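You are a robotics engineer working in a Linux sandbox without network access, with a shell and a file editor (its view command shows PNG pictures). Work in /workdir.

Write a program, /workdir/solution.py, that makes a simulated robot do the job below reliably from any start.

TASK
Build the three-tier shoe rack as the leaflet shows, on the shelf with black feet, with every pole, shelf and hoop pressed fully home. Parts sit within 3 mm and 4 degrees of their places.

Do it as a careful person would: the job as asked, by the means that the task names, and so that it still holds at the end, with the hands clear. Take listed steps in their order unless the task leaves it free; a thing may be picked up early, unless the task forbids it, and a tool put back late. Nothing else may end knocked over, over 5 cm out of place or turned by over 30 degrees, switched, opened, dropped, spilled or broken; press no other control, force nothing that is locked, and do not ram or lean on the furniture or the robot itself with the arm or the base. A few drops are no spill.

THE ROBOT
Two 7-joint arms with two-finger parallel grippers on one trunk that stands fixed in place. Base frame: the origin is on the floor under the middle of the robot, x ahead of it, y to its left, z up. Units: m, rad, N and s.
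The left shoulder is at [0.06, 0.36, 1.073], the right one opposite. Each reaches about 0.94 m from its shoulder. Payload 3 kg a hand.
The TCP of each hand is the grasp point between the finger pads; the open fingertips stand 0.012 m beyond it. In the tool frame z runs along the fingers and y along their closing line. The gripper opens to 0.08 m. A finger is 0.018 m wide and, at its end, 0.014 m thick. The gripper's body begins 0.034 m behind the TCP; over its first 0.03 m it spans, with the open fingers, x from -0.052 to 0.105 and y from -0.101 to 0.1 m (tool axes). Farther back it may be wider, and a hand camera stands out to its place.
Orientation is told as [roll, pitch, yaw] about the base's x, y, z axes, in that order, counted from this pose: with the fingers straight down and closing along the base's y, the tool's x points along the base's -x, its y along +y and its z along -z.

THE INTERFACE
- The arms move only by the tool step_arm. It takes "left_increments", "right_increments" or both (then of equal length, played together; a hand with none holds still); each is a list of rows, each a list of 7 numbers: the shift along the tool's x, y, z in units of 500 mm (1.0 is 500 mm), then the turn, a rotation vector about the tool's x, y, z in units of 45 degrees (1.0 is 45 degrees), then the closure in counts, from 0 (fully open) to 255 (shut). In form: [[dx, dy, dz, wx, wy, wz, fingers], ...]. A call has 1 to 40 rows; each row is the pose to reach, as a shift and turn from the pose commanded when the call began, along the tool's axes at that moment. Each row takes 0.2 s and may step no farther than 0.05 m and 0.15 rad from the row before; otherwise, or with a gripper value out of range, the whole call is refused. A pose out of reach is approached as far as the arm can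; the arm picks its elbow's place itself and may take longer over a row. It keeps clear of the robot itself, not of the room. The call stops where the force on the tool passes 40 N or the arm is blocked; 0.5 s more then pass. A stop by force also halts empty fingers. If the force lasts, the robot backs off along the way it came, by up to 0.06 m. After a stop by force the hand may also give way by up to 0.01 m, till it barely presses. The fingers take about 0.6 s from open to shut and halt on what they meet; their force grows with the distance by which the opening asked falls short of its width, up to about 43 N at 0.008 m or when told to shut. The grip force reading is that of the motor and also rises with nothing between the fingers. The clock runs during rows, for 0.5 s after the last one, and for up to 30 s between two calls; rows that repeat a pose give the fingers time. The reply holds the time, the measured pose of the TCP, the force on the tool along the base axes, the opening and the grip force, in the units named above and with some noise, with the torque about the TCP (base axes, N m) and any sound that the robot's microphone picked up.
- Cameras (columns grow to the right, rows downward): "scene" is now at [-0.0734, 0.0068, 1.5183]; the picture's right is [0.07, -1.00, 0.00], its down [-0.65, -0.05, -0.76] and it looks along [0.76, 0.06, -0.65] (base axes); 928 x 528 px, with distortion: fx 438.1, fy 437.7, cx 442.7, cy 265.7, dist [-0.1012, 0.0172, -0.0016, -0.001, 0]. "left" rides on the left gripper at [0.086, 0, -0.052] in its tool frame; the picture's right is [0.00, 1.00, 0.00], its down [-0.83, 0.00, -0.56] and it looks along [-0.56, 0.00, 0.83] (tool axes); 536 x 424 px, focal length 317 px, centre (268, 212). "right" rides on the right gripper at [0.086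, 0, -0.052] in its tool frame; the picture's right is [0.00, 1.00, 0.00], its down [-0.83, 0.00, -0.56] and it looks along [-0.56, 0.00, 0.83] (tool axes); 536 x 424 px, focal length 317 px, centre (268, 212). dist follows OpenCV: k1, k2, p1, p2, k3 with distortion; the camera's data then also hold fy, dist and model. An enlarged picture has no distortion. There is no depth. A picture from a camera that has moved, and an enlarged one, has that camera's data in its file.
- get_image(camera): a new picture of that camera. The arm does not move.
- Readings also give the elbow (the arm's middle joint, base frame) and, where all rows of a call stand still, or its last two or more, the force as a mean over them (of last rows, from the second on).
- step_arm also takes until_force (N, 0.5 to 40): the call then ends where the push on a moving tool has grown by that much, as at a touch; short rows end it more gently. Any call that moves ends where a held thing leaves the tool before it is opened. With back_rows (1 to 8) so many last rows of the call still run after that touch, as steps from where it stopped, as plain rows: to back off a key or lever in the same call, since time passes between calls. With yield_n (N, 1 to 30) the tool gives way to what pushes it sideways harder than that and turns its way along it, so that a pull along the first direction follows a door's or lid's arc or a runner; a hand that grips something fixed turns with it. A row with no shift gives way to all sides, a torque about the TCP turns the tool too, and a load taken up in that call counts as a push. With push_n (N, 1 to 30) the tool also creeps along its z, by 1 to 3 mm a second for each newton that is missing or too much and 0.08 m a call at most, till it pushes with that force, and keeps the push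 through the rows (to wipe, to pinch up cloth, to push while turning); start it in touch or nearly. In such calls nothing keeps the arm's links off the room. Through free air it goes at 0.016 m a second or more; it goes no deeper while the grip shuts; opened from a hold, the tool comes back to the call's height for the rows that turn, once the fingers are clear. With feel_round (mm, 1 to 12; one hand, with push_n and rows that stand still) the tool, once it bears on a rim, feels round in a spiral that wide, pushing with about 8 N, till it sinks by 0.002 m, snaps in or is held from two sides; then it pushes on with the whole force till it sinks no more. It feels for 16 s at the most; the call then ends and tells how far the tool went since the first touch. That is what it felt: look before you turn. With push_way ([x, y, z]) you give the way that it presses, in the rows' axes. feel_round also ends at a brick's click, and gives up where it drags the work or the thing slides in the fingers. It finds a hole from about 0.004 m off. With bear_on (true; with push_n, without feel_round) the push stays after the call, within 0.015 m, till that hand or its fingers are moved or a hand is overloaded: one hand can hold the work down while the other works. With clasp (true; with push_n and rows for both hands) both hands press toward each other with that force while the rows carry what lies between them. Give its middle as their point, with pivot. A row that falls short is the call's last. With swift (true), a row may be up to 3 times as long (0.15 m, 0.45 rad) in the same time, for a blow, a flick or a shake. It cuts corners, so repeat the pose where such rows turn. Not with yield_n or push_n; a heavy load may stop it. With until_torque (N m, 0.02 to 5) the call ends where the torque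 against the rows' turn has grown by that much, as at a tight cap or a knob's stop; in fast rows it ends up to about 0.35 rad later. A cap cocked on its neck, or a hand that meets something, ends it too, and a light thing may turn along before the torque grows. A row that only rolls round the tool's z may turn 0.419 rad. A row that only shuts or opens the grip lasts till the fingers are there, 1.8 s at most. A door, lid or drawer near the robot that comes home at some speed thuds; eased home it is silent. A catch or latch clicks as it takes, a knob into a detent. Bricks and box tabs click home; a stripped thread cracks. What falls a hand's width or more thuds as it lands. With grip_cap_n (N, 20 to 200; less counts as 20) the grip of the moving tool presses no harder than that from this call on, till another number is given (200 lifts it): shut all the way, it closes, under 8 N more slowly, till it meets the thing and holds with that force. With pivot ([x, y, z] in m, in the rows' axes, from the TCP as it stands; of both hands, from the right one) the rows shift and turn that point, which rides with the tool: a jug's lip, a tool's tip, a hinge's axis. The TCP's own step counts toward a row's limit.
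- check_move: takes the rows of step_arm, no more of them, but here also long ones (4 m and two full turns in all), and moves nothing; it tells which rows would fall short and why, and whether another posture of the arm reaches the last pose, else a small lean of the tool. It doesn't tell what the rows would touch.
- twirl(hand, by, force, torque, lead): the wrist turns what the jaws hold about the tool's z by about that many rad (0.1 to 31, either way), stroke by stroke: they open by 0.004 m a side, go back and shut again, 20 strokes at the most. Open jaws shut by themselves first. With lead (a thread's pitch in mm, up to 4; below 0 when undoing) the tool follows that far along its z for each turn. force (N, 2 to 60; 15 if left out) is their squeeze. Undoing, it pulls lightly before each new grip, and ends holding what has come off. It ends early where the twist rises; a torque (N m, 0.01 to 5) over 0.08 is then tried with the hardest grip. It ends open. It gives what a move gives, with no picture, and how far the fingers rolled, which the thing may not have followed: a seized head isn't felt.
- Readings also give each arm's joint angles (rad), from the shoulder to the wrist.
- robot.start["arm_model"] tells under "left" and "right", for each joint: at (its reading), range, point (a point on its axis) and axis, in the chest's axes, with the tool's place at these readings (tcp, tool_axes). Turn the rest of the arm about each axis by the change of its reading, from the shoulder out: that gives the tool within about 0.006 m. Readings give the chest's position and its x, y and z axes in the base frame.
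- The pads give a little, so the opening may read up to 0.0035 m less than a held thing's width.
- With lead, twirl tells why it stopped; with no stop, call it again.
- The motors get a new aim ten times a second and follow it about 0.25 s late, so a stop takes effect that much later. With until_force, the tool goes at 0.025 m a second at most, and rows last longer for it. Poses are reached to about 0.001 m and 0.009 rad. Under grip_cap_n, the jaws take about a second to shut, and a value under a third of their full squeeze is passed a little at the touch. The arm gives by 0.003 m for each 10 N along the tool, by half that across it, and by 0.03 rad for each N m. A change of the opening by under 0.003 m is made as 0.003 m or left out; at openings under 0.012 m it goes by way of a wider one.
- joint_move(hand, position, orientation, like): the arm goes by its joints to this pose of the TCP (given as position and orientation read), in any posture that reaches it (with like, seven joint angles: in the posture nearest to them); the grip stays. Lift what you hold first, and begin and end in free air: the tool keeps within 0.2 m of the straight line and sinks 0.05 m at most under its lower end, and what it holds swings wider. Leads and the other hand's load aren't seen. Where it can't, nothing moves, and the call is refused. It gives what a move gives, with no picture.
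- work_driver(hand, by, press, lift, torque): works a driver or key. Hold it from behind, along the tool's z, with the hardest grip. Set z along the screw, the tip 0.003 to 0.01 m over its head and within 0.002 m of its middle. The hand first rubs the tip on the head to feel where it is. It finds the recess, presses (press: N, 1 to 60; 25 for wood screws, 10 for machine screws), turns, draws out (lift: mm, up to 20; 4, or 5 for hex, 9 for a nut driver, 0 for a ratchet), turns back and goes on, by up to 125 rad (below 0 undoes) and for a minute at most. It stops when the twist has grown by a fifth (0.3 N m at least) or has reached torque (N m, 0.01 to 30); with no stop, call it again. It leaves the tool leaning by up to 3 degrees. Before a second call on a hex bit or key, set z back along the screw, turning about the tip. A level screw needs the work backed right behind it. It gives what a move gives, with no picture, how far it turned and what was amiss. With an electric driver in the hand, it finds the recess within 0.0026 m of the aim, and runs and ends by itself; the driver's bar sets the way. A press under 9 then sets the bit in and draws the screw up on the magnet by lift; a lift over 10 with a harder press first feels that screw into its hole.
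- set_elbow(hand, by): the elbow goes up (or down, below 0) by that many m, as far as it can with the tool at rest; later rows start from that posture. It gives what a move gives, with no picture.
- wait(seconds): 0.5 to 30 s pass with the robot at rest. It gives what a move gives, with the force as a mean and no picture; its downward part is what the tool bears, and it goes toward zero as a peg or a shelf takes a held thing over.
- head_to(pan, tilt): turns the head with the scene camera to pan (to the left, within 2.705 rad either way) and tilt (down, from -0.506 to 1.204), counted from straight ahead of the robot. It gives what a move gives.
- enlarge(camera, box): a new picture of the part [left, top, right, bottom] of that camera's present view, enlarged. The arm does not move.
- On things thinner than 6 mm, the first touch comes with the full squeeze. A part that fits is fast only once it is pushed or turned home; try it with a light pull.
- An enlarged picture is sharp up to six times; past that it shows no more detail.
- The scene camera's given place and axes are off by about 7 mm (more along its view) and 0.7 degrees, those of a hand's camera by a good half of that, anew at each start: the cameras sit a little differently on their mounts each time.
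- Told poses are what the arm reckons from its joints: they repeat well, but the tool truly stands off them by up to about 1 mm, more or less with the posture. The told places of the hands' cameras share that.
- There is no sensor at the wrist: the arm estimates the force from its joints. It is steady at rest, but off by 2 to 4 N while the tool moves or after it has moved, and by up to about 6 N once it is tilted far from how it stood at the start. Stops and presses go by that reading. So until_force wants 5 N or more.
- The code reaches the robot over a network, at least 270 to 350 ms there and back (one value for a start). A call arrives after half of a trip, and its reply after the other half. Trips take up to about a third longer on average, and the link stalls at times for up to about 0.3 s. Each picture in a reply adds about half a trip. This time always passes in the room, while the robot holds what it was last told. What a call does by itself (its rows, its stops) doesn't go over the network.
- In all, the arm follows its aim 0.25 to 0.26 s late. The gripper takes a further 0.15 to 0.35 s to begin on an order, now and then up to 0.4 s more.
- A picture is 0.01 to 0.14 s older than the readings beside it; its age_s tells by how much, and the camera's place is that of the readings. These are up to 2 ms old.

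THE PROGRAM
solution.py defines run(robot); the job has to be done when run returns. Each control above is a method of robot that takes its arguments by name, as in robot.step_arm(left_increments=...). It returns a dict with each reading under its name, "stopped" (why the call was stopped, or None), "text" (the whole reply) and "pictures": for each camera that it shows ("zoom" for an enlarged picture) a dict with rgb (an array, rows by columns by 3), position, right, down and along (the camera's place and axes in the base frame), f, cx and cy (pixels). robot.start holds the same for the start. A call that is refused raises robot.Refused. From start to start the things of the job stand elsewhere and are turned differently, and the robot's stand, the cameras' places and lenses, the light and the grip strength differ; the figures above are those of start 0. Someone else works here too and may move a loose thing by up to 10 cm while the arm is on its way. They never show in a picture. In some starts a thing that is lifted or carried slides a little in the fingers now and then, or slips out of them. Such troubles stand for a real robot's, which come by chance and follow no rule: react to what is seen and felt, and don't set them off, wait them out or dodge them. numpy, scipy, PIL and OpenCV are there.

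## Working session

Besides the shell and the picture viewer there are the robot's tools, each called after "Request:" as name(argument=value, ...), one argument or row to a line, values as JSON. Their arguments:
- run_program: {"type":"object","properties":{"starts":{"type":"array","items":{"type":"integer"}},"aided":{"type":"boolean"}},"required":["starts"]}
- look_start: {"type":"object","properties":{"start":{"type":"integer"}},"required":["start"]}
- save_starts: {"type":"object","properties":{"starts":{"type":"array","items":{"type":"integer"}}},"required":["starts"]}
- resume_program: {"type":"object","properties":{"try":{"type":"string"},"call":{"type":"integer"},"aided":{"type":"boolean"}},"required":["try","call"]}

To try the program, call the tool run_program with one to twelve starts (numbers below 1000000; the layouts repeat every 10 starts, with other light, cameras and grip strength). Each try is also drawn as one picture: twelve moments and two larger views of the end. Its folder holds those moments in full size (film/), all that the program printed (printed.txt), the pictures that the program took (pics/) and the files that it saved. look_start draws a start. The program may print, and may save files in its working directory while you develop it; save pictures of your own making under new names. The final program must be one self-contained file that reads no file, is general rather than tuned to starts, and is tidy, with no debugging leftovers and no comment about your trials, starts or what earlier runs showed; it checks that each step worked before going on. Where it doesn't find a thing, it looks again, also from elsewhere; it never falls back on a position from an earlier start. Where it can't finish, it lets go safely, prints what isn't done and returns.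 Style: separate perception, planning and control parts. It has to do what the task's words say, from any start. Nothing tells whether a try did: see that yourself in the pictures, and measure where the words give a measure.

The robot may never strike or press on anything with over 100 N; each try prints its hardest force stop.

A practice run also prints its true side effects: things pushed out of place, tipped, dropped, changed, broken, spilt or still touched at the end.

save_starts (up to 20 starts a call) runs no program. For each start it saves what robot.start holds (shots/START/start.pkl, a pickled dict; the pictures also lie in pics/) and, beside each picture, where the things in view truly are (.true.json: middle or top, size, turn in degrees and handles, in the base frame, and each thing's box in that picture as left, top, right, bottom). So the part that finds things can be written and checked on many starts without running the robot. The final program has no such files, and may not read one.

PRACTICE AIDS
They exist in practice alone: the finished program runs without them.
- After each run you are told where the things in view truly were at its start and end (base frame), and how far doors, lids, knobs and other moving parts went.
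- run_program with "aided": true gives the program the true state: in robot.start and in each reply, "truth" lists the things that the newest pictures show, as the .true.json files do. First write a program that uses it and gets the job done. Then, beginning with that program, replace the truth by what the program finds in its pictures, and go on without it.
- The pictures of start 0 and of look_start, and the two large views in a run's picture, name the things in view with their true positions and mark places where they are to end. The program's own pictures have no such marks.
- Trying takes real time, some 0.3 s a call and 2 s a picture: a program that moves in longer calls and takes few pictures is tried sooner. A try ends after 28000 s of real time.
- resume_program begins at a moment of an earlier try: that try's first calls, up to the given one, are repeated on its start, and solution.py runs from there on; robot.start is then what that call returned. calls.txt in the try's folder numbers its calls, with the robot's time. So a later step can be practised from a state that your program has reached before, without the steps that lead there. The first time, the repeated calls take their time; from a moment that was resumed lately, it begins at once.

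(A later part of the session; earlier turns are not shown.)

```bash
cd /workdir; cat dev/src/20_planning.py dev/src/30_control.py dev/src/40_job.py
```

```text
# ---------------------------------------------------------------------------------------------
# Planning
# ---------------------------------------------------------------------------------------------

FINGERS_DOWN = np.diag([-1.0, 1.0, -1.0])
FINGERTIP = 0.012                             # beyond the TCP
FINGER_EDGE = 0.008                           # from a fingertip's middle
PALM = 0.034                                  # behind the TCP
HAND_HALF_WIDTH = 0.102
EASY_SPAN = 0.692                             # shoulder to wrist, with the elbow still bent
POLE_GRIP = 0.018                             # the TCP's depth under a held pole's top
HOOP_GRIP = 0.053                             # the TCP's height over a held hoop's tips
DROOP = 0.115                                 # of a shelf that is held by its end
WRIST = 0.21                                  # behind the TCP
WRIST_ASIDE = 0.47                            # the best y for the wrist of a level hand
CAMERA = np.array([0.086, 0.0, -0.052])       # in the tool's axes

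# Joint angles that the arms should stay near.
PARKED = (-0.2, -0.8, 0.0, 2.3, 0.0, 1.3, -0.2)
REACHING = (0.1, 0.3, 0.0, 1.9, 0.0, 0.7)
WATCHING = (-0.3, -0.45, 0.85, 1.9, -0.5, 0.65, -2.2)
LEVEL_HAND = (-0.5, 0.4, 0.1, 2.6, 2.6, 1.5, -1.5)

# The palm, the hand camera and the box opposite it, as corners in the tool's axes.
HAND_BOXES = (((-0.024, -0.102, -0.06), (0.024, 0.102, -PALM)),
              ((-0.032, -0.102, -0.10), (0.032, 0.102, -0.06)),
              ((0.068, -0.016, -0.08), (0.108, 0.016, -0.038)),
              ((-0.052, -0.018, -0.10), (-0.03, 0.018, -0.05)))
HAND_POINTS = np.array([point for low, high in HAND_BOXES for point in itertools.product(
    *(np.linspace(a, b, 2 + int((b - a) / 0.008)) for a, b in zip(low, high)))])


def tool_axes(tilt, heading=0.0, roll=0.0):
    """Fingers down, tilted toward `heading` and rolled about themselves, all in degrees.
    Without roll the camera is behind the fingers; at 180 it is ahead of them."""
    tilt, heading, roll = np.radians([tilt, heading, roll])
    return yawed(heading) @ turn([0.0, -tilt, 0.0]) @ FINGERS_DOWN @ yawed(roll)


def reaching_posture(side, axes):
    """Joint angles for a tool that points downward; the camera turns by way of the outside."""
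    camera = np.cross(axes[:, 1], -UP)
    twist = np.arctan2(SIDES[side] * camera[1], -camera[0])
    return (*REACHING, 0.15 - (twist + 2 * np.pi * (twist < -2.0)))


class Reach:
    """How far an arm has to stretch for a pose."""

    def __init__(self, model, chest):
        points, along = np.array(model['point']), np.array(model['tool_axes'][2])
        wrist = points[5] - model['tcp']
        self.shoulder = points[1] + chest
        self.behind = -wrist @ along
        self.aside = length(wrist + self.behind * along)

    def span(self, position, axes):
        offset = position - self.behind * axes[:, 2] - self.shoulder
        axial = offset @ axes[:, 2]
        return np.hypot(axial, length(offset - axial * axes[:, 2]) - self.aside)

    def heading(self, position):
        offset = position - self.shoulder
        return np.degrees(np.arctan2(offset[1], offset[0]))

    def least_tilt(self, position, heading=0.0):
        for tilt in range(0, 90):
            if self.span(position, tool_axes(tilt, heading)) < EASY_SPAN:
                return tilt
        raise Trouble('a place is out of reach')


@dataclass
class Column:
    """Something to keep clear of, from its top down to the bench."""
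    top: np.ndarray
    half: np.ndarray
    axes: np.ndarray

    @classmethod
    def of_pole(cls, top):
        return cls(top, np.full(2, POLE_RADIUS), np.eye(3))

    @classmethod
    def of_shelf(cls, shelf):
        return cls(shelf.middle, SHELF_HALF, shelf.axes)

    def distance(self, points):
        local = (points - self.top) @ self.axes
        outside = np.column_stack([np.abs(local[:, :2]) - self.half, local[:, 2]])
        return (np.linalg.norm(np.maximum(outside, 0), axis=1) + np.minimum(outside.max(1), 0)).min()


def clearance(position, axes, columns):
    points = position + HAND_POINTS @ axes.T
    return min((column.distance(points) for column in columns), default=np.inf)


def first_clear(choices, room, enough=0.012):
    """The first choice that leaves enough room, or else the one that leaves most."""
    return max(choices, key=lambda choice: min(room(choice), enough))


def plan_pole(side, reach, top, socket, columns):
    """The tool's axes for taking the pole at `top` and for setting it into `socket`.
    Both have the same tilt, so the pole stays upright."""
    heading = reach.heading(socket) / 2
    least = reach.least_tilt(socket + (POLE_LENGTH - POLE_GRIP + 0.03) * UP, heading)
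    # Tilted far, a camera behind the fingers would lose sight of the pole's tip.
    choices = [(tilt, -SIDES[side] * swing, 0)
               for swing in (0, -25, 90, 75, 105) for tilt in (least, least + 6, least + 12)
               if tilt <= 18]
    choices += [(max(least, 10), SIDES[side] * swing, 180) for swing in (0, -20, 20)]
    grip = top - POLE_GRIP * UP
    choices = [choice for choice in choices if reach.span(top + 0.06 * UP, tool_axes(*choice)) < EASY_SPAN]
    if not choices:
        raise Trouble('a pole is out of reach')
    tilt, swing, roll = first_clear(choices, lambda c: clearance(grip, tool_axes(*c), columns))
    return tool_axes(tilt, swing, roll), tool_axes(tilt, heading, roll)


def calibration_poses(side, target, z):
    """Tool poses at height z from which the hand camera sees `target` from different sides."""
    for tilt, heading, roll, ahead in ((0, 0, 0, 0.07), (22, 0, 0, 0.16),
                                       (0, -60, 0, 0.03), (20, 20, 180, 0.0)):
        axes = tool_axes(tilt, SIDES[side] * heading, roll)
        yield flat(target) - ahead * np.cross(axes[:, 1], UP) + z * UP, axes


def watching_pose(side, middle):
    """The tool pose from which a hand's camera sees all of a shelf at `middle` from above."""
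    axes = tool_axes(64, 0, 180)
    return middle + [-0.24, 0.015 * SIDES[side], 0.42] - axes @ CAMERA, axes


def plan_shelf_grip(side, shelf):
    """The level tool's pose at a shelf's near end, with the palm against it. The grip is off
    centre where that keeps the wrist from straying out beside the bench."""
    along = shelf.axes[:, 0]
    wrist = shelf.point(-SHELF_HALF[0] + PALM - WRIST)
    across = np.clip(WRIST_ASIDE * SIDES[side] - wrist[1], -0.037, 0.025)
    return (shelf.point(-SHELF_HALF[0] + PALM, across, -0.005),
            tool_axes(90, np.degrees(np.arctan2(along[1], along[0])), -90 * SIDES[side]))


def carrying_path(start, goal):
    """Tool poses that swing a shelf round first and bring it forward late, so that its free end
    stays short of what stands at the back of the bench."""
    wrists = [position - WRIST * axes[:, 2] for position, axes in (start, goal)]
    twist = turn_vector(goal[1] @ start[1].T)
    for share in (0.25, 0.5, 0.75, 1.0):
        axes = turn(share * twist) @ start[1]
        wrist = wrists[0] + (wrists[1] - wrists[0]) * [share ** 2, share, share]
        yield wrist + WRIST * axes[:, 2], axes


def plan_hoop_grip(side, reach, hoop, columns):
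    """The tool's pose at a hoop's near leg. The rack leaves no room for the hand but outside."""
    leg = hoop.point(-SOCKET_HALF[1], up=HOOP_GRIP)
    along = np.degrees(np.arctan2(hoop.axes[1, 0], hoop.axes[0, 0]))
    choices = [tool_axes(tilt, along - SIDES[side] * swing)
               for swing in (55, 50, 60, 45, 65, 70) for tilt in (35, 39)]
    choices = [axes for axes in choices if reach.span(leg, axes) < EASY_SPAN]
    if not choices:
        raise Trouble('a hoop is out of reach')
    axes = first_clear(choices, lambda axes: clearance(leg, axes, columns), 0.01)
    return leg - 0.002 * unit(flat(axes[:, 2])), axes


def plan_press(reach, spot):
    """The tool's pose with the lowest edge of the shut fingertips on `spot`."""
    heading = reach.heading(spot) / 2
    tilt = reach.least_tilt(spot + 0.045 * UP, heading)
    axes = tool_axes(tilt, heading)
    return spot - axes @ [FINGER_EDGE * min(tilt / 10, 1), 0, FINGERTIP], axes


def search_offsets():
    """Where to aim, relative to a hole, as one try after another misses it."""
    yield from (np.zeros(3), np.zeros(3))
    for radius, count in ((0.0012, 6), (0.0024, 10)):
        for k in range(count):
            yield yawed(2 * np.pi * (k // 2 / count + k % 2 / 2)) @ [radius, 0, 0]


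# ---------------------------------------------------------------------------------------------
# Control
# ---------------------------------------------------------------------------------------------

class Slipped(Trouble):
    """The held thing has left the fingers."""


class Blocked(Trouble):
    """The arm met something, or fell short of its goal."""


class Arm:
    """One arm with its gripper; `link.readings` holds the newest reply."""

    def __init__(self, link, side):
        self.link, self.side = link, side
        start = link.readings
        self.reach = Reach(start['arm_model'][side], np.array(start['chest position']))
        self.closure = 0
        self.parked = False

    def read(self, name):
        return np.array(self.link.readings[f'{self.side}_{name}'])

    @property
    def position(self):
        return self.read('position')

    @property
    def axes(self):
        return Rotation.from_euler('xyz', self.read('orientation')).as_matrix() @ FINGERS_DOWN

    @property
    def gap(self):
        return float(self.read('finger_gap'))

    def local(self, points):
        return (points - self.position) @ self.axes

    def world(self, points):
        return self.position + points @ self.axes.T

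    def shift(self, offset, twist=np.zeros(3), pace=0.03, spin=0.1, touch=None):
        """A straight move by `offset` and `twist`, at most `pace` and `spin` a row.
        With `touch` it ends where the force grows by that much; tells if it ran to its end."""
        count = int(np.ceil(max(length(offset) / pace, length(twist) / spin, 1)))
        calls = -(-count // 40)
        count = -(-count // calls)
        options = {'until_force': touch} if touch else {}
        self.parked = False
        for _ in range(calls):
            whole = np.concatenate([offset @ self.axes / 0.5, twist @ self.axes / (np.pi / 4)]) / calls
            rows = [[*(whole * (k + 1) / count).tolist(), self.closure] for k in range(count)]
            stopped = self.link.call('step_arm', **{f'{self.side}_increments': rows}, **options)
            if stopped and 'left the tool' in stopped:
                raise Slipped(f'a part slipped out of the {self.side} hand')
            if stopped and not touch:
                raise Blocked(f'the {self.side} arm was stopped')
            if stopped:
                return False
        return True

    def glide(self, position, axes=None, **how):
        twist = np.zeros(3) if axes is None else turn_vector(axes @ self.axes.T)
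        return self.shift(position - self.position, twist, **how)

    def go(self, position, axes=None, within=0.002, **how):
        """A straight move through free air, made good until the tool is there."""
        for _ in range(3):
            self.glide(position, axes, **how)
            askew = 0 if axes is None else length(turn_vector(axes @ self.axes.T))
            if length(position - self.position) < within and askew < 0.006 + 3 * within:
                return
        if length(position - self.position) > 0.006 + within:
            raise Blocked(f'the {self.side} arm fell short')

    def rise_to(self, z):
        if z > self.position[2] + 0.005:
            self.glide(flat(self.position) + z * UP)

    def swing(self, position, axes, posture=None):
        """A move by the joints, which also brings the arm into a known posture."""
        posture = reaching_posture(self.side, axes) if posture is None else posture
        angles = Rotation.from_matrix(axes @ FINGERS_DOWN).as_euler('xyz')
        self.parked = False
        if self.link.call('joint_move', hand=self.side, position=position.tolist(),
                          orientation=angles.tolist(), like=[float(q) for q in posture]):
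            raise Blocked(f'the {self.side} arm was stopped')

    def park(self):
        if not self.parked:
            self.swing(np.array([0.38, 0.47 * SIDES[self.side], 1.25]), tool_axes(15), PARKED)
            self.parked = True

    def jaws(self, gap):
        """Opens the fingers to `gap`, or shuts them with 0."""
        closure = round(255 * (1 - gap / 0.08))
        if closure != self.closure or abs(self.gap - gap) > 0.004:
            self.closure = closure
            self.link.call('step_arm', **{f'{self.side}_increments': [[0, 0, 0, 0, 0, 0, closure]]})

    def press(self, force=33.0):
        """Presses straight down in steps until a joint snaps or the force is reached, then eases
        off. The arm bends under the load, which is made good step by step and then taken back.
        Tells whether it snapped, and the lowest height."""
        start, axes, idle = self.position, self.axes, self.read('force')[2]
        offset, twist, snaps = np.zeros(3), np.zeros(3), self.link.snaps
        for _ in range(14):
            borne = self.read('force')[2] - idle
            if borne > force - 1.5 or self.link.snaps > snaps:
                break
            step = flat(start - self.position) - np.clip((force - borne) / 3000, 0.0015, 0.005) * UP
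            bend = turn_vector(axes @ self.axes.T)
            if not self.shift(step, bend, pace=0.002, touch=30):
                return self.link.snaps > snaps, self.position[2]
            offset, twist = offset + step, twist + bend
        lowest = self.position[2]
        self.shift((lowest - start[2]) * UP - offset, -twist, pace=0.005)
        return self.link.snaps > snaps, lowest


class Link:
    """The calls to the robot, with the newest readings and a count of the snaps heard."""

    def __init__(self, robot):
        self.robot, self.readings, self.snaps = robot, robot.start, 0

    def call(self, name, **arguments):
        try:
            self.readings = getattr(self.robot, name)(**arguments)
        except self.robot.Refused as refusal:
            raise Blocked(f'{name} was refused: {refusal}') from refusal
        self.snaps += str(self.readings.get('heard', '')).count('snap')
        return self.readings['stopped']

    def picture(self, camera):
        return self.robot.get_image(camera=camera)['pictures'][camera]

    def enlarged(self, camera, box):
        return self.robot.enlarge(camera=camera, box=[round(b) for b in box])['pictures']['zoom']


class Cameras:
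    """Takes views, with each camera's mount error as far as it is known."""

    def __init__(self, link, arms):
        self.link, self.arms = link, arms
        self.mounts = {name: np.zeros(6) for name in ('scene', *arms)}
        self.lenses = {name: link.readings['pictures'][name] for name in self.mounts}
        self.seats = {}
        for side, arm in arms.items():
            view = View(self.lenses[side], self.mounts[side])
            self.seats[side] = arm.local(view.position), arm.axes.T @ view.axes

    def face_bench(self):
        self.link.call('head_to', pan=0.0, tilt=0.62)
        self.lenses['scene'] = self.link.picture('scene')

    def whole(self, side):
        return View(self.link.picture(side), self.mounts[side])

    def pixels(self, camera, points):
        """Where places lie in a camera's whole picture."""
        lens, mount = self.lenses[camera], self.mounts[camera]
        if camera == 'scene':
            position = np.array(lens['position'])
            axes = np.column_stack([lens['right'], lens['down'], lens['along']])
        else:
            arm = self.arms[camera]
            position, axes = arm.world(self.seats[camera][0]), arm.axes @ self.seats[camera][1]
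        local = (np.atleast_2d(points) - position - axes @ mount[:3]) @ axes @ turn(mount[3:])
        matrix = np.array([[lens['f'], 0, lens['cx']], [0, lens.get('fy', lens['f']), lens['cy']],
                           [0, 0, 1]])
        distortion = np.array(lens.get('dist', np.zeros(5)), float)
        return cv2.projectPoints(local, np.zeros(3), np.zeros(3), matrix, distortion)[0][:, 0]

    def enlarge(self, camera, middle, size):
        whole = np.array(self.lenses[camera]['rgb'].shape[1::-1])
        size = whole * np.clip((size / whole).max(), 1 / 6, 1)
        corner = np.clip(middle - size / 2, 0, whole - size)
        return View(self.link.enlarged(camera, [*corner, *(corner + size)]), self.mounts[camera])

    def close_up(self, camera, points, margin):
        """An enlarged view of these places, with `margin` (m) round them."""
        corners = np.array(list(itertools.product((-margin, margin), repeat=3))) * [1, 1, 0.5]
        pixels = self.pixels(camera, (np.atleast_2d(points)[:, None] + corners).reshape(-1, 3))
        return self.enlarge(camera, (pixels.min(0) + pixels.max(0)) / 2, np.ptp(pixels, axis=0))

    def sight(self, camera, shelf, kind='socket', search=0.01):
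        """The sockets of a shelf, or the pole tops in their places, from a close-up of each end."""
        sightings = {}
        for end in ENDS:
            view = self.close_up(camera, shelf.sockets()[list(end)], 0.015 + search)
            sightings.update(sight_end(view, shelf, end, kind, search))
        return sightings

    def survey(self, low, high):
        """Overlapping enlarged views of the bench between two heights."""
        pixels = self.pixels('scene', np.array(list(itertools.product(BENCH_X, BENCH_Y, (low, high)))))
        span = np.ptp(pixels, axis=0)
        counts = np.ceil(span / [210, 112]).astype(int)
        return [self.enlarge('scene', pixels.min(0) + span * (np.array(cell) + 0.5) / counts,
                             span / counts + 16)
                for cell in itertools.product(range(counts[0]), range(counts[1]))]


# ---------------------------------------------------------------------------------------------
# The job
# ---------------------------------------------------------------------------------------------

class Workshop:
    """The robot and what it knows of the bench and the parts."""

    def __init__(self, robot):
        self.link = Link(robot)
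        self.arms = {side: Arm(self.link, side) for side in SIDES}
        self.cameras = Cameras(self.link, self.arms)
        self.bench = BENCH_GUESS
        self.bench_edge = None
        self.base = None                      # the footed shelf, its length toward the left
        self.spare = {}                       # the shelves that wait, by name
        self.loose_poles = []                 # the tops of the poles that wait
        self.tiers = 1                        # shelves in the rack
        self.poles = {}                       # corner: top, of the poles on the highest shelf

    def deck(self):
        """The rack's highest shelf."""
        return Shelf(self.base.point(up=(self.tiers - 1) * (POLE_RISE + SKIRT)), self.base.axes)

    def corner(self, side, far):
        return next(k for k, (along, across) in enumerate(CORNERS)
                    if along == SIDES[side] and (across < 0) == far)

    def columns(self):
        tops = [*self.loose_poles, *self.poles.values()]
        return [Column.of_shelf(self.deck()), *map(Column.of_pole, tops)]

    def headroom(self):
        """A height at which the empty hand passes over everything."""
        return max(column.top[2] for column in self.columns()) + 0.06

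    def park(self, *sides):
        for side in sides or SIDES:
            arm = self.arms[side]
            if not arm.parked:
                if self.base is not None:
                    self.clear_away(arm)
                arm.park()

    def clear_away(self, arm):
        """Brings the hand up over the parts, drawing it in where the arm would overstretch."""
        height = self.headroom() + HAND_HALF_WIDTH * abs(arm.axes[2, 1])
        goal = flat(arm.position) + max(arm.position[2], height) * UP
        while arm.reach.span(goal, arm.axes) > EASY_SPAN + 0.008 and goal[0] > BENCH_X[0]:
            goal[0] -= 0.005
        if length(goal - arm.position) > 0.005:
            arm.glide(goal)

    def come_over(self, arm, position, axes):
        """Brings the empty hand to a pose from above."""
        self.clear_away(arm)
        above = flat(position) + max(position[2], self.headroom()) * UP
        while arm.reach.span(above, axes) > EASY_SPAN + 0.008 and above[0] > BENCH_X[0]:
            above[0] -= 0.005
        arm.swing(above, axes)
        if length(position - above) > 0.002:
            arm.go(position, axes)

    def watch(self, side, middle):
        arm = self.arms[side]
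        position, axes = watching_pose(side, middle)
        if length(position - arm.position) > 0.01:
            self.park(side)
            arm.swing(position, axes, WATCHING)

    def press_on(self, side, spot):
        """Presses down with the shut fingers where `spot` is to end up. Tells whether a joint
        snapped, and how far above the spot the fingers stopped."""
        arm = self.arms[side]
        position, axes = plan_press(arm.reach, spot)
        arm.jaws(0)
        self.come_over(arm, position + 0.03 * UP, axes)
        arm.go(position + 0.022 * UP, axes, within=0.001)
        if arm.glide(position - 0.008 * UP, pace=0.002, touch=7):
            raise Trouble('nothing was felt where a part was to be pressed')
        snapped, lowest = arm.press()
        note('press_on', snapped, lowest - position[2])
        arm.shift(0.02 * UP)
        return snapped, lowest - position[2]

    def first_survey(self):
        """Finds the three shelves and the poles; the footed shelf is the lowest."""
        for _ in range(3):
            views = self.cameras.survey(self.bench + 0.03, self.bench + 0.1)
            shelves = find_shelves(views, self.bench + RESTING_HEIGHT - 0.01)[:3]
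            if len(shelves) == 3:
                wooden = max(shelves, key=lambda shelf: top_redness(views, shelf))
                footed, grid = sorted((shelf for shelf in shelves if shelf is not wooden),
                                      key=lambda shelf: shelf.middle[2])
                self.base = footed.facing([0, 1, 0])
                self.spare = {'grid': grid, 'wood-topped': wooden}
                self.bench = footed.middle[2] - FOOTED_HEIGHT
                poles = find_poles(views, self.bench + POLE_LENGTH)[:8]
                self.loose_poles = [pole.point for pole in poles]
                if len(poles) == 8:
                    return views, poles
        raise Trouble('not all shelves and poles were found')

    def calibrate_hand(self, side, poles):
        """Finds a hand camera's mount error from the sockets and pole tops on its side.
        Returns those places, each with its sighting by the scene camera; None if they disagree."""
        arm = self.arms[side]
        corners = [self.corner(side, far) for far in (False, True)]
        points = list(self.base.sockets()[corners])
        views = []
        for position, axes in calibration_poses(side, np.mean(points, axis=0), self.headroom() + 0.02):
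            self.come_over(arm, position, axes)
            views.append(self.cameras.whole(side))
        self.park(side)
        poles = [pole for pole in poles if pole.point[1] * SIDES[side] > 0]
        for search in (0.025, 0.006):
            sightings = [(k, fit_ring(view, point, 'socket', search) if k < 2
                          else fit_ring(view, point, 'pole', 0.02))
                         for k, point in enumerate(points) for view in views if view.shows(point, 12)]
            sightings = [(k, seen) for k, seen in sightings if seen and seen.quality > 0.7]
            if len(sightings) < 4:
                return None
            mount, points, misses = fit_mount(sightings, points, (0.004, 0.007))
            for view in views:
                view.remount(mount)
            top = points[:2, 2].mean() - FOOTED_HEIGHT + POLE_LENGTH
            points = [*points, *(pole.at_height(top) for pole in poles)][:2 + len(poles)]
        counts = np.bincount([k for (k, _), miss in zip(sightings, misses) if miss < 0.0008],
                             minlength=len(points))
        if counts.sum() < 0.8 * len(sightings) or (counts >= 2).sum() < 3 or counts[:2].max() < 2:
            return None
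        self.cameras.mounts[side] = mount
        from_head = [self.base.sightings.get(k) for k in corners] + poles
        return [(point, seen) for point, seen, count in zip(points, from_head, counts)
                if seen and count >= 2]

    def get_ready(self):
        """Finds the parts and calibrates all three cameras on them."""
        self.park()
        self.cameras.face_bench()
        for _ in range(3):
            views, poles = self.first_survey()
            marks = [self.calibrate_hand(side, poles) for side in SIDES]
            if None in marks:
                continue
            points, sightings = zip(*marks[0], *marks[1])
            mount, _, misses = fit_mount(list(enumerate(sightings)), points, (0.007, 0.012), True)
            if misses.max() < 0.003:
                break
        else:
            raise Trouble('the cameras could not be calibrated')
        self.cameras.mounts['scene'] = mount
        for view in views:
            view.remount(mount)
        self.base = fit_shelf(self.base, self.base.sightings, LYING_LEVEL)
        self.bench = self.base.middle[2] - FOOTED_HEIGHT
        self.bench_edge = find_bench_edge(views, self.base, self.bench)
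        self.loose_poles = [pole.at_height(self.bench + POLE_LENGTH) for pole in poles]
        self.spare = {name: fit_shelf(shelf, shelf.sightings, LYING_LEVEL)
                      for name, shelf in self.spare.items()}
```

```bash
cd /workdir; cat dev/src/50_poles.py dev/src/60_shelves.py dev/src/70_hoops.py dev/src/90_run.py; cat dev/m1.py dev/m2.py; cat dev/l.sh dev/off.py
```

```text
class PoleFitter:
    """Takes a pole from its block and presses it into a socket of the highest shelf."""

    def __init__(self, shop, side, far):
        self.shop, self.side, self.far = shop, side, far
        self.arm = shop.arms[side]
        self.corner = shop.corner(side, far)
        self.socket = shop.deck().sockets()[self.corner]
        self.top = self.tip = None            # of the held pole, in the tool's axes

    def fit(self):
        self.take()
        self.enter()
        self.press_home()

    def choose(self):
        """The lower tier uses up the far poles, which the rack would later hem in."""
        poles = sorted((top for top in self.shop.loose_poles if top[1] * SIDES[self.side] > 0),
                       key=lambda top: top[0])
        if not poles:
            raise Trouble(f'no pole is left on the {self.side}')
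        return poles[-1 if self.shop.tiers == 1 else 0]

    def take(self):
        shop, arm = self.shop, self.arm
        top = self.choose()
        shop.loose_poles = [other for other in shop.loose_poles if other is not top]
        taking, self.setting = plan_pole(self.side, arm.reach, top, self.socket, shop.columns())
        arm.jaws(0.036)
        shop.come_over(arm, top + 0.04 * UP, taking)
        seen = fit_ring(shop.cameras.whole(self.side), top, 'pole', 0.012)
        if not seen:
            raise Trouble('pole not seen')
        top = seen.at_height(top[2])
        arm.go(top + 0.018 * UP, taking, within=0.0006)
        if not arm.glide(top - POLE_GRIP * UP, pace=0.005, touch=8):
            raise Trouble('touched on the way down')
        self.top, self.tip = (arm.local(end) * [1, 0, 1] for end in (top, top - POLE_LENGTH * UP))
        arm.jaws(0)
        if not 0.019 < arm.gap < 0.025:
            raise Trouble('no pole in hand')
        arm.shift(0.035 * UP, pace=0.012)

    def aim(self, tip):
        """The tool's position that brings the pole's tip to that place."""
        return self.arm.position + tip - self.arm.world(self.tip)

    def look(self):
        """Measures the socket and the pole's tip in one picture."""
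        arm = self.arm
        view = self.shop.cameras.close_up(self.side, [self.socket, arm.world(self.tip)], 0.02)
        seen = fit_ring(view, self.socket, 'socket', 0.008)
        tip = find_pole_tip(view, arm.world(self.top), arm.world(self.tip))
        note('look', seen and (seen.quality, seen.radius, seen.at_height(self.socket[2]) - self.socket), tip is not None and tip - arm.world(self.tip))
        if not seen or tip is None:
            raise Trouble('socket or tip not seen')
        self.socket = seen.at_height(self.socket[2])
        self.tip = arm.local(tip)

    def enter(self):
        arm = self.arm
        lens = flat(self.setting @ (CAMERA - self.tip))
        aside = -0.5 * max(0.09 - length(lens), 0) * unit(lens)
        hover = self.socket + 0.035 * UP + aside
        arm.rise_to(self.aim(hover)[2])
        arm.go(hover - self.setting @ self.tip, self.setting)
        for offset in search_offsets():
            self.look()
            for height, pace in ((0.014, 0.005), (0.005, 0.002), (-0.012, 0.0012)):
                if not arm.glide(self.aim(self.socket + offset + height * UP), pace=pace, touch=9):
                    break
            depth = self.socket[2] - arm.world(self.tip)[2]
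            note('enter', depth, arm.world(self.tip) - self.socket, arm.world(self.top) - self.socket)
            if depth > 0.0025:
                return
            arm.glide(self.aim(self.socket + 0.035 * UP + aside))
        raise Trouble('the pole did not find its socket')

    def press_home(self):
        arm = self.arm
        arm.shift(flat(self.socket - arm.world(self.top)))
        snapped, lowest = arm.press()
        note('press', snapped, arm.world(self.top) - self.socket)
        arm.jaws(0.036)
        top = self.socket + POLE_RISE * UP
        arm.glide(top + 0.04 * UP)
        seen = fit_ring(self.shop.cameras.whole(self.side), top, 'pole')
        note('top', seen and (seen.quality, seen.radius, seen.at_height(top[2]) - top))
        self.shop.poles[self.corner] = seen.at_height(top[2])


def fit_poles(shop):
    for side in SIDES:
        for far in (True, False):
            PoleFitter(shop, side, far).fit()
        shop.park(side)


class ShelfFitter:
    """Takes a spare shelf by its end and presses it onto the four poles. The free hand's camera
    watches from above; it sees poles and shelf alike, so its own errors cancel."""

    def __init__(self, shop, name):
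        self.shop, self.name = shop, name
        self.shelf = shop.spare[name].facing([1, 0, 0])
        self.side, self.other = SIDES if self.shelf.middle[1] > 0 else reversed(SIDES)
        self.arm = shop.arms[self.side]
        self.tops = None                      # a shelf whose sockets lie at the poles' tops
        self.held = None                      # the held shelf, in the tool's axes

    def fit(self):
        self.draw_out()
        self.find_tops()
        self.take()
        self.carry()
        self.engage()
        self.let_go()
        self.press_home()

    def find_tops(self):
        shop = self.shop
        deck = shop.deck().facing([0, -SIDES[self.side], 0])
        guess = Shelf(deck.point(up=POLE_RISE), deck.axes)
        shop.park(self.side)
        shop.watch(self.other, guess.middle)
        sightings = shop.cameras.sight(self.other, guess, 'pole')
        if len(sightings) < 4:
            raise Trouble('the tops of the poles were not found')
        self.tops = fit_shelf(guess, sightings, LYING_LEVEL)
        note('tops', self.tops.middle - guess.middle, [(1e3 * (s.at_height(self.tops.middle[2]) - self.tops.sockets()[k])).round(1)[:2] for k, s in sightings.items()], [s.quality for s in sightings.values()])

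    def locate(self):
        """Finds the spare shelf where it was last seen, or else anywhere on its side."""
        cameras = self.shop.cameras
        sightings = cameras.sight('scene', self.shelf, search=0.011)
        shelf = fit_shelf(self.shelf, sightings, ON_THE_BENCH)
        if len(sightings) < 3 or shelf.misfit() > 0.002:
            self.shop.park()
            z = self.shelf.middle[2]
            shelves = [found for found in find_shelves(cameras.survey(z - 0.03, z), z)
                       if found.middle[1] * SIDES[self.side] > 0.2]
            if not shelves:
                raise Trouble(f'the {self.name} shelf was not found')
            shelf = shelves[0].facing([1, 0, 0])
        self.shelf = self.shop.spare[self.name] = shelf
        note('locate', self.shelf.middle, self.shelf.axes[:, 0], len(sightings), self.shelf.misfit())

    def draw_out(self):
        """Slides the shelf along its length till its end stands out over the bench's edge."""
        shop, arm = self.shop, self.arm
        for _ in range(3):
            self.locate()
            short = plan_shelf_grip(self.side, self.shelf)[0][0] - PALM - shop.bench_edge
            if short < -0.006:
                return
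            arm.jaws(0.048)
            spot = self.shelf.point(-0.06, up=FINGERTIP)
            shop.come_over(arm, spot + 0.015 * UP, tool_axes(20))
            if arm.glide(spot - 0.015 * UP, pace=0.003, touch=6):
                raise Trouble('shelf not felt')
            arm.shift(-0.0035 * UP)
            way = -(short + 0.012) * self.shelf.axes[:, 0]
            arm.shift(way * 1.08, pace=0.005, touch=15)
            drawn = arm.position
            arm.shift(0.01 * UP)
            shop.park(self.side)
            self.shelf = Shelf(self.shelf.middle + flat(drawn - spot), self.shelf.axes)
        raise Trouble('the shelf would not slide')

    def take(self):
        arm = self.arm
        grip, axes = plan_shelf_grip(self.side, self.shelf)
        before = grip - 0.06 * axes[:, 2]
        arm.jaws(0.046)
        arm.swing(before + 0.08 * UP, axes, LEVEL_HAND)
        arm.go(before, axes, within=0.001)
        beyond = min(0.006, self.shop.bench_edge + PALM - 0.003 - grip[0])
        arm.glide(grip + beyond * axes[:, 2], pace=0.006, touch=10)
        self.held = Shelf(arm.local(self.shelf.middle), arm.axes.T @ self.shelf.axes)
        self.held.middle[2] = SHELF_HALF[0] - PALM
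        arm.jaws(0)
        note('shelf gap', arm.gap, self.held.middle)
        if not 0.003 < arm.gap < 0.014:
            raise Trouble('no shelf in hand')
        droop = -DROOP * self.shelf.axes[:, 1]
        arm.shift(0.012 * UP, pace=0.004)
        arm.shift(0.05 * UP, droop, pace=0.006)
        self.remember(self.in_hand(), -droop)

    def in_hand(self):
        return Shelf(self.arm.world(self.held.middle), self.arm.axes @ self.held.axes)

    def remember(self, shelf, twist=np.zeros(3)):
        """Keeps a pose as the held shelf's, turned about the TCP by `twist`."""
        rotation = self.arm.axes.T @ turn(twist)
        self.held = Shelf(rotation @ (shelf.middle - self.arm.position), rotation @ shelf.axes)

    def tool_pose(self, shelf):
        """The tool's pose that brings the held shelf to that pose."""
        axes = shelf.axes @ self.held.axes.T
        return shelf.middle - axes @ self.held.middle, axes

    def hovering(self, gap, lean=0.0):
        """The shelf with the spigots of its free end `gap` over their poles, the others higher."""
        axes = turn(lean * self.tops.axes[:, 1]) @ self.tops.axes
        free_end = self.tops.point(SOCKET_HALF[0], up=gap)
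        return Shelf(free_end - axes @ [SOCKET_HALF[0], 0, -SKIRT - SPIGOT], axes)

    def look(self, search=0.008):
        """Measures the held shelf; gives each spigot's tip relative to its pole's top."""
        guess = self.in_hand()
        sightings = self.shop.cameras.sight(self.other, guess, search=search)
        if len(sightings) < 3:
            raise Trouble('held shelf not seen')
        shelf = fit_shelf(guess, sightings, IN_THE_HAND, self.arm.position)
        self.remember(shelf)
        offsets = shelf.sockets(-SKIRT - SPIGOT) - self.tops.sockets()
        note('look', len(sightings), shelf.misfit(), 'off', (offsets * 1e3).round(1).tolist(), 'vs guess', ((shelf.sockets() - guess.sockets()) * 1e3).round(1)[[0, 2]].tolist(), 'droop', self.held.axes[1, 0])
        return offsets

    def carry(self):
        arm = self.arm
        goal = self.tool_pose(self.hovering(0.055))
        rise = goal[0][2] - arm.position[2]
        arm.shift(0.1 * UP, pace=0.015)
        arm.shift((rise - 0.1) * (UP + 0.15 * self.shelf.axes[:, 0]), pace=0.015)
        for position, axes in carrying_path((arm.position, arm.axes), goal):
            arm.glide(position, axes, pace=0.02, spin=0.04)

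    def engage(self):
        arm = self.arm
        self.look(0.04)
        for gap in (0.025, 0.008):
            arm.glide(*self.tool_pose(self.hovering(gap, 0.025)), pace=0.006, spin=0.015)
            offsets = self.look()
        for _ in range(4):
            miss = flat(offsets[2:].mean(0))
            if length(miss) < 0.0006:
                break
            arm.shift(-miss)
            offsets = self.look()
        arm.shift(-(offsets[2:, 2].mean() + 0.006) * UP, pace=0.002)
        offsets = self.look()
        for _ in range(4):
            miss = flat(offsets[:2].mean(0))
            if length(miss) < 0.0006:
                break
            arm.shift(-miss)
            offsets = self.look()
        arm.shift(-(offsets[:2, 2].mean() + 0.012) * UP, pace=0.0015, touch=9)
        offsets = self.look()

    def let_go(self):
        arm = self.arm
        arm.jaws(0.046)
        arm.shift(-0.06 * arm.axes[:, 2], pace=0.012)
        self.shelf = self.hovering(-0.011)
        self.inspect()
        self.shop.tiers, self.shop.poles = self.shop.tiers + 1, {}
        del self.shop.spare[self.name]
        self.shop.park(self.side)
        self.inspect()

    def inspect(self):
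        sightings = self.shop.cameras.sight(self.other, self.shelf, search=0.015)
        self.shelf = fit_shelf(self.shelf, sightings, IN_THE_HAND)
        offsets = self.shelf.sockets(-SKIRT) - self.tops.sockets()
        note('inspect', len(sightings), self.shelf.misfit(), (offsets * 1e3).round(1).tolist())
        return offsets

    def press_home(self):
        shop = self.shop
        for side in (self.side, self.other):
            shop.park(*(other for other in SIDES if other != side))
            for corner in self.shelf.sockets():
                if corner[1] * SIDES[side] > shop.base.middle[1] * SIDES[side]:
                    spot = flat(corner) + 0.022 * unit(flat(self.shelf.middle - corner)) + shop.deck().middle[2] * UP
                    shop.press_on(side, spot)
                    if side == self.side: shop.park(side); shop.watch(self.other, self.tops.middle); self.inspect(); shop.park(self.other)
        shop.park(self.other)
        shop.watch(self.other, self.tops.middle)
        self.inspect()
        shop.park()




class HoopFitter:
    """Takes a hoop by its near leg and presses it into one end of the top shelf. Both hands'
    cameras measure it against the sockets, from opposite sides."""

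    def __init__(self, shop, side):
        self.shop, self.side = shop, side
        self.other = next(other for other in SIDES if other != side)
        self.arm = shop.arms[side]
        self.hoop = self.sockets = None
        self.mounts = {}                      # of the cameras, as anchored on these sockets
        self.held = None                      # the held hoop, in the tool's axes

    def fit(self):
        self.find_sockets()
        self.locate()
        self.take()
        self.carry()
        self.engage()
        self.press_home()

    def find_sockets(self):
        shop = self.shop
        deck = shop.deck()
        shop.park(self.side)
        shop.watch(self.other, deck.point(0.05 * SIDES[self.side], up=-0.03))
        sightings = shop.cameras.sight(self.other, deck)
        deck = fit_shelf(deck, sightings, ON_THE_BENCH)
        note('deck', deck.middle, deck.axes[:, 0], len(sightings), deck.misfit())
        self.sockets = deck.sockets()[[shop.corner(self.side, far) for far in (False, True)]]
        self.columns = [Column.of_pole(top) for top in deck.sockets()]

    def locate(self):
        shop, arm = self.shop, self.arm
        guess = Hoop(np.array([0.955, self.sockets[1, 1] + 0.065 * SIDES[self.side], shop.bench + HOOP_RESTING]), np.eye(3))
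        axes = tool_axes(35, -55 * SIDES[self.side])
        arm.jaws(0.036)
        arm.swing(np.array([0.72, 0.40 * SIDES[self.side], 1.05]), axes)
        arm.go(guess.point(-0.14, 0.085 * SIDES[self.side], 0.17), axes)
        self.hoop = find_hoop(shop.cameras.whole(self.side), guess, 0.1)
        if not self.hoop:
            raise Trouble('hoop not found')

    def take(self):
        arm = self.arm
        grip, axes = plan_hoop_grip(self.side, arm.reach, self.hoop, self.columns)
        note('hoop grip', grip, axes[:, 2], clearance(grip, axes, self.columns))
        arm.go(grip - 0.07 * axes[:, 2], axes, within=0.001)
        self.hoop = find_hoop(self.shop.cameras.whole(self.side), self.hoop, 0.012)
        if not self.hoop:
            raise Trouble('hoop not found')
        grip, axes = plan_hoop_grip(self.side, arm.reach, self.hoop, self.columns)
        arm.go(grip - 0.04 * axes[:, 2], axes, within=0.001)
        if not arm.glide(grip, pace=0.005, touch=8):
            raise Trouble('touched on the way to the hoop')
        arm.jaws(0)
        if not 0.012 < arm.gap < 0.019:
            raise Trouble('no hoop in hand')
        self.remember(self.hoop)
        arm.shift(0.028 * UP, pace=0.004, touch=12)

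    def in_hand(self):
        return Hoop(self.arm.world(self.held.middle), self.arm.axes @ self.held.axes)

    def remember(self, hoop):
        self.held = Hoop(self.arm.local(hoop.middle), self.arm.axes.T @ hoop.axes)

    def hovering(self, gap):
        along = unit(self.sockets[1] - self.sockets[0])
        return Hoop(self.sockets.mean(0) + gap * UP, np.column_stack([along, np.cross(UP, along), UP]))

    def tool_pose(self, hoop):
        axes = hoop.axes @ self.held.axes.T
        return hoop.middle - axes @ self.held.middle, axes

    def carry(self):
        arm = self.arm
        goal = self.hovering(0.045)
        outward = SIDES[self.side] * goal.axes[:, 1]
        position, axes = self.tool_pose(goal)
        lane = position + 0.087 * outward
        arm.shift(max((lane - arm.position) @ outward, 0) * outward - 0.02 * goal.axes[:, 0], pace=0.01)
        arm.glide(lane, axes, pace=0.02)
        arm.glide(*self.tool_pose(self.hovering(0.03)), pace=0.015)

    def look(self):
        """Measures the held hoop; gives each tip relative to its socket."""
        cameras, guess, floor = self.shop.cameras, self.in_hand(), self.sockets[0, 2]
        views = [cameras.whole(self.side),
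                 cameras.close_up(self.other, [*self.sockets, *(guess.tips() + HOOP_HEIGHT * UP)], 0.02)]
        for camera, view in zip((self.side, self.other), views):
            view.remount(self.mounts.get(camera, view.mount))
            sighted = [(fit_ring(view, socket, 'socket', 0.016), socket) for socket in self.sockets]
            note('   anchor', [seen and seen.quality for seen, _ in sighted])
            sighted = [pair for pair in sighted if pair[0]]
            if sighted and guess.middle[2] > floor + 0.008:
                anchor(view, *zip(*sighted))
                self.mounts[camera] = view.mount
        hoop, share = fit_hoop(guess, views, floor)
        offsets = hoop.tips() - self.sockets
        note('look', share, (offsets * 1e3).round(1).tolist(), (turn_vector(hoop.axes) * 1e3).round(1))
        if share < 0.3:
            raise Trouble('held hoop not seen')
        self.remember(hoop)
        return offsets

    def engage(self):
        arm = self.arm
        self.look()
        for _ in range(4):
            arm.glide(*self.tool_pose(self.hovering(0.014)), pace=0.005, spin=0.03)
            offsets = self.look()
            if length(offsets[0, :2] - offsets[1, :2]) < 0.001 and abs(offsets[0, 2] - offsets[1, 2]) < 0.002:
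                break
        for gap, pace in ((0.004, 0.002), (-0.014, 0.0012)):
            arm.glide(arm.position + self.hovering(gap).middle - self.in_hand().middle, pace=pace, touch=9)
        self.look()

    def press_home(self):
        shop, arm = self.shop, self.arm
        note('press', arm.press(), self.in_hand().tips() - self.sockets)
        self.look()
        arm.jaws(0.036)
        arm.shift(-0.07 * arm.axes[:, 2], pace=0.012)
        shop.park(self.other)
        home = self.hovering(-SPIGOT)
        shop.poles = {self.side: home.point(up=HOOP_HEIGHT)}
        for way in (1, -1):
            shop.press_on(self.side, home.point(way * (SOCKET_HALF[1] - HOOP_BEND), up=HOOP_HEIGHT + HOOP_TUBE))
        shop.park()
def run(robot):
    shop = Workshop(robot)
    shop.get_ready()
    fit_poles(shop)
def run(robot):
    shop = restore(robot, STATE)
    f = ShelfFitter(shop, 'grid')
    f.draw_out(); f.find_tops(); f.take(); f.carry(); f.engage(); f.let_go(); save(shop, 'laid1')
    f.press_home(); save(shop, 'shelf1')
    fit_poles(shop); save(shop, 'poles2')
    ShelfFitter(shop, 'wood-topped').fit(); save(shop, 'shelf2')
def hold_base(shop):
    base = shop.base
    shop.park()
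    r = shop.arms['right']
    axes = tool_axes(60, 20, 180)
    spot = base.point(0.09, 0.08) + 0.014 * UP
    r.jaws(0)
    r.swing(np.array([0.40, -0.3, 1.1]), tool_axes(40, 0, 180))
    r.go(np.array([0.52, -0.05, 0.9]), axes, within=0.005)
    r.go(spot + 0.015 * UP, axes)
    r.glide(spot - 0.02 * UP, pace=0.002, touch=7)
    for k in range(4): r.shift(-0.0035 * UP, touch=25)

def run(robot):
    shop = restore(robot, STATE)
    r, l = shop.arms['right'], shop.arms['left']
    deck = shop.deck()
    hold_base(shop)
    if shop.tiers == 2:
        axes = tool_axes(90, -90, -90)
        grip = deck.point(SHELF_HALF[0] - 0.03, 0, -0.005)
        l.jaws(0.046)
        l.swing(grip + [0, 0.10, 0.12], axes, (-0.5, 1.1, 0.7, 1.3, 1.0, 1.4, -0.6))
        l.go(grip + [0, 0.06, 0], axes, within=0.001)
    else:
        axes = tool_axes(0, 0, 0); grip = shop.poles[shop.corner('left', False)] - 0.018 * UP
        l.jaws(0.036)
        shop.come_over(l, grip + 0.04 * UP, axes)
    l.glide(grip, pace=0.005, touch=8)
    l.jaws(0)
    z = l.position[2]
    for way, stop in ((1, 0.003), (-1, 0.001), (1, 0.004), (-1, -0.01)):
        for k in range(14):
            l.shift(0.002 * way * UP); note('t', way, round((l.position[2] - z) * 1e3, 1), l.read('force')[2], r.read('force')[2], r.position[2], shop.link.readings.get('heard', ''))
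            if (l.position[2] - z - stop) * way > 0 or abs(l.read('force')[2]) > 33: break
    l.jaws(0.046)
#!/bin/bash
# l.sh [from-pattern] : notes and events of the last run;  l.sh -a from to : all lines
R=${R:-$(ls -d /workdir/runs/*|tail -1)}; echo $R
if [ "$1" = -a ]; then awk -v a=$2 -v b=$3 '{n=($1=="#")?$2:$1} n>=a&&n<=b' $R/log.txt | grep -v "tip score" | sed -e 's/step_ //' -e 's/STOP stopped in/STOP/' -e 's/, /,/g' | cut -c1-${W:-200}
else grep -E "^#|STOP|EXC|\{" $R/log.txt | grep -v -E "tip score| mount |changed by as much[^{]*$" | awk -v a=${1:-0} '{n=($1=="#")?$2:$1} n>=a' | sed -e 's/ \[.*\] g \([0-9.]*\) q \[.*\] / g \1 /' -e "s/STOP stopped in row [0-9]* .*changed by as much[^{]*/touch /" -e "s/, /,/g" | cut -c1-${W:-260}; fi
import sys,glob,json,time; sys.path.insert(0,'/workdir/dev'); import cam
for f in sorted(glob.glob('/workdir/dev/src/[0-2]*.py')): exec(compile(open(f).read(),f,'exec'))
np.set_printoptions(precision=4,suppress=True,linewidth=200)
def V(f,mount=np.zeros(6)): return View(cam.load(f),mount)

import re
def note(*a): print(*a)
def mounts(run):
    m=[np.array([float(x) for x in re.search(r'\[(.*?)\]',l).group(1).split()]) for l in open(f'/workdir/runs/{run}/log.txt') if ' mount ' in l]
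    return {'l':m[-4],'r':m[-2],'s':m[-1]}
```

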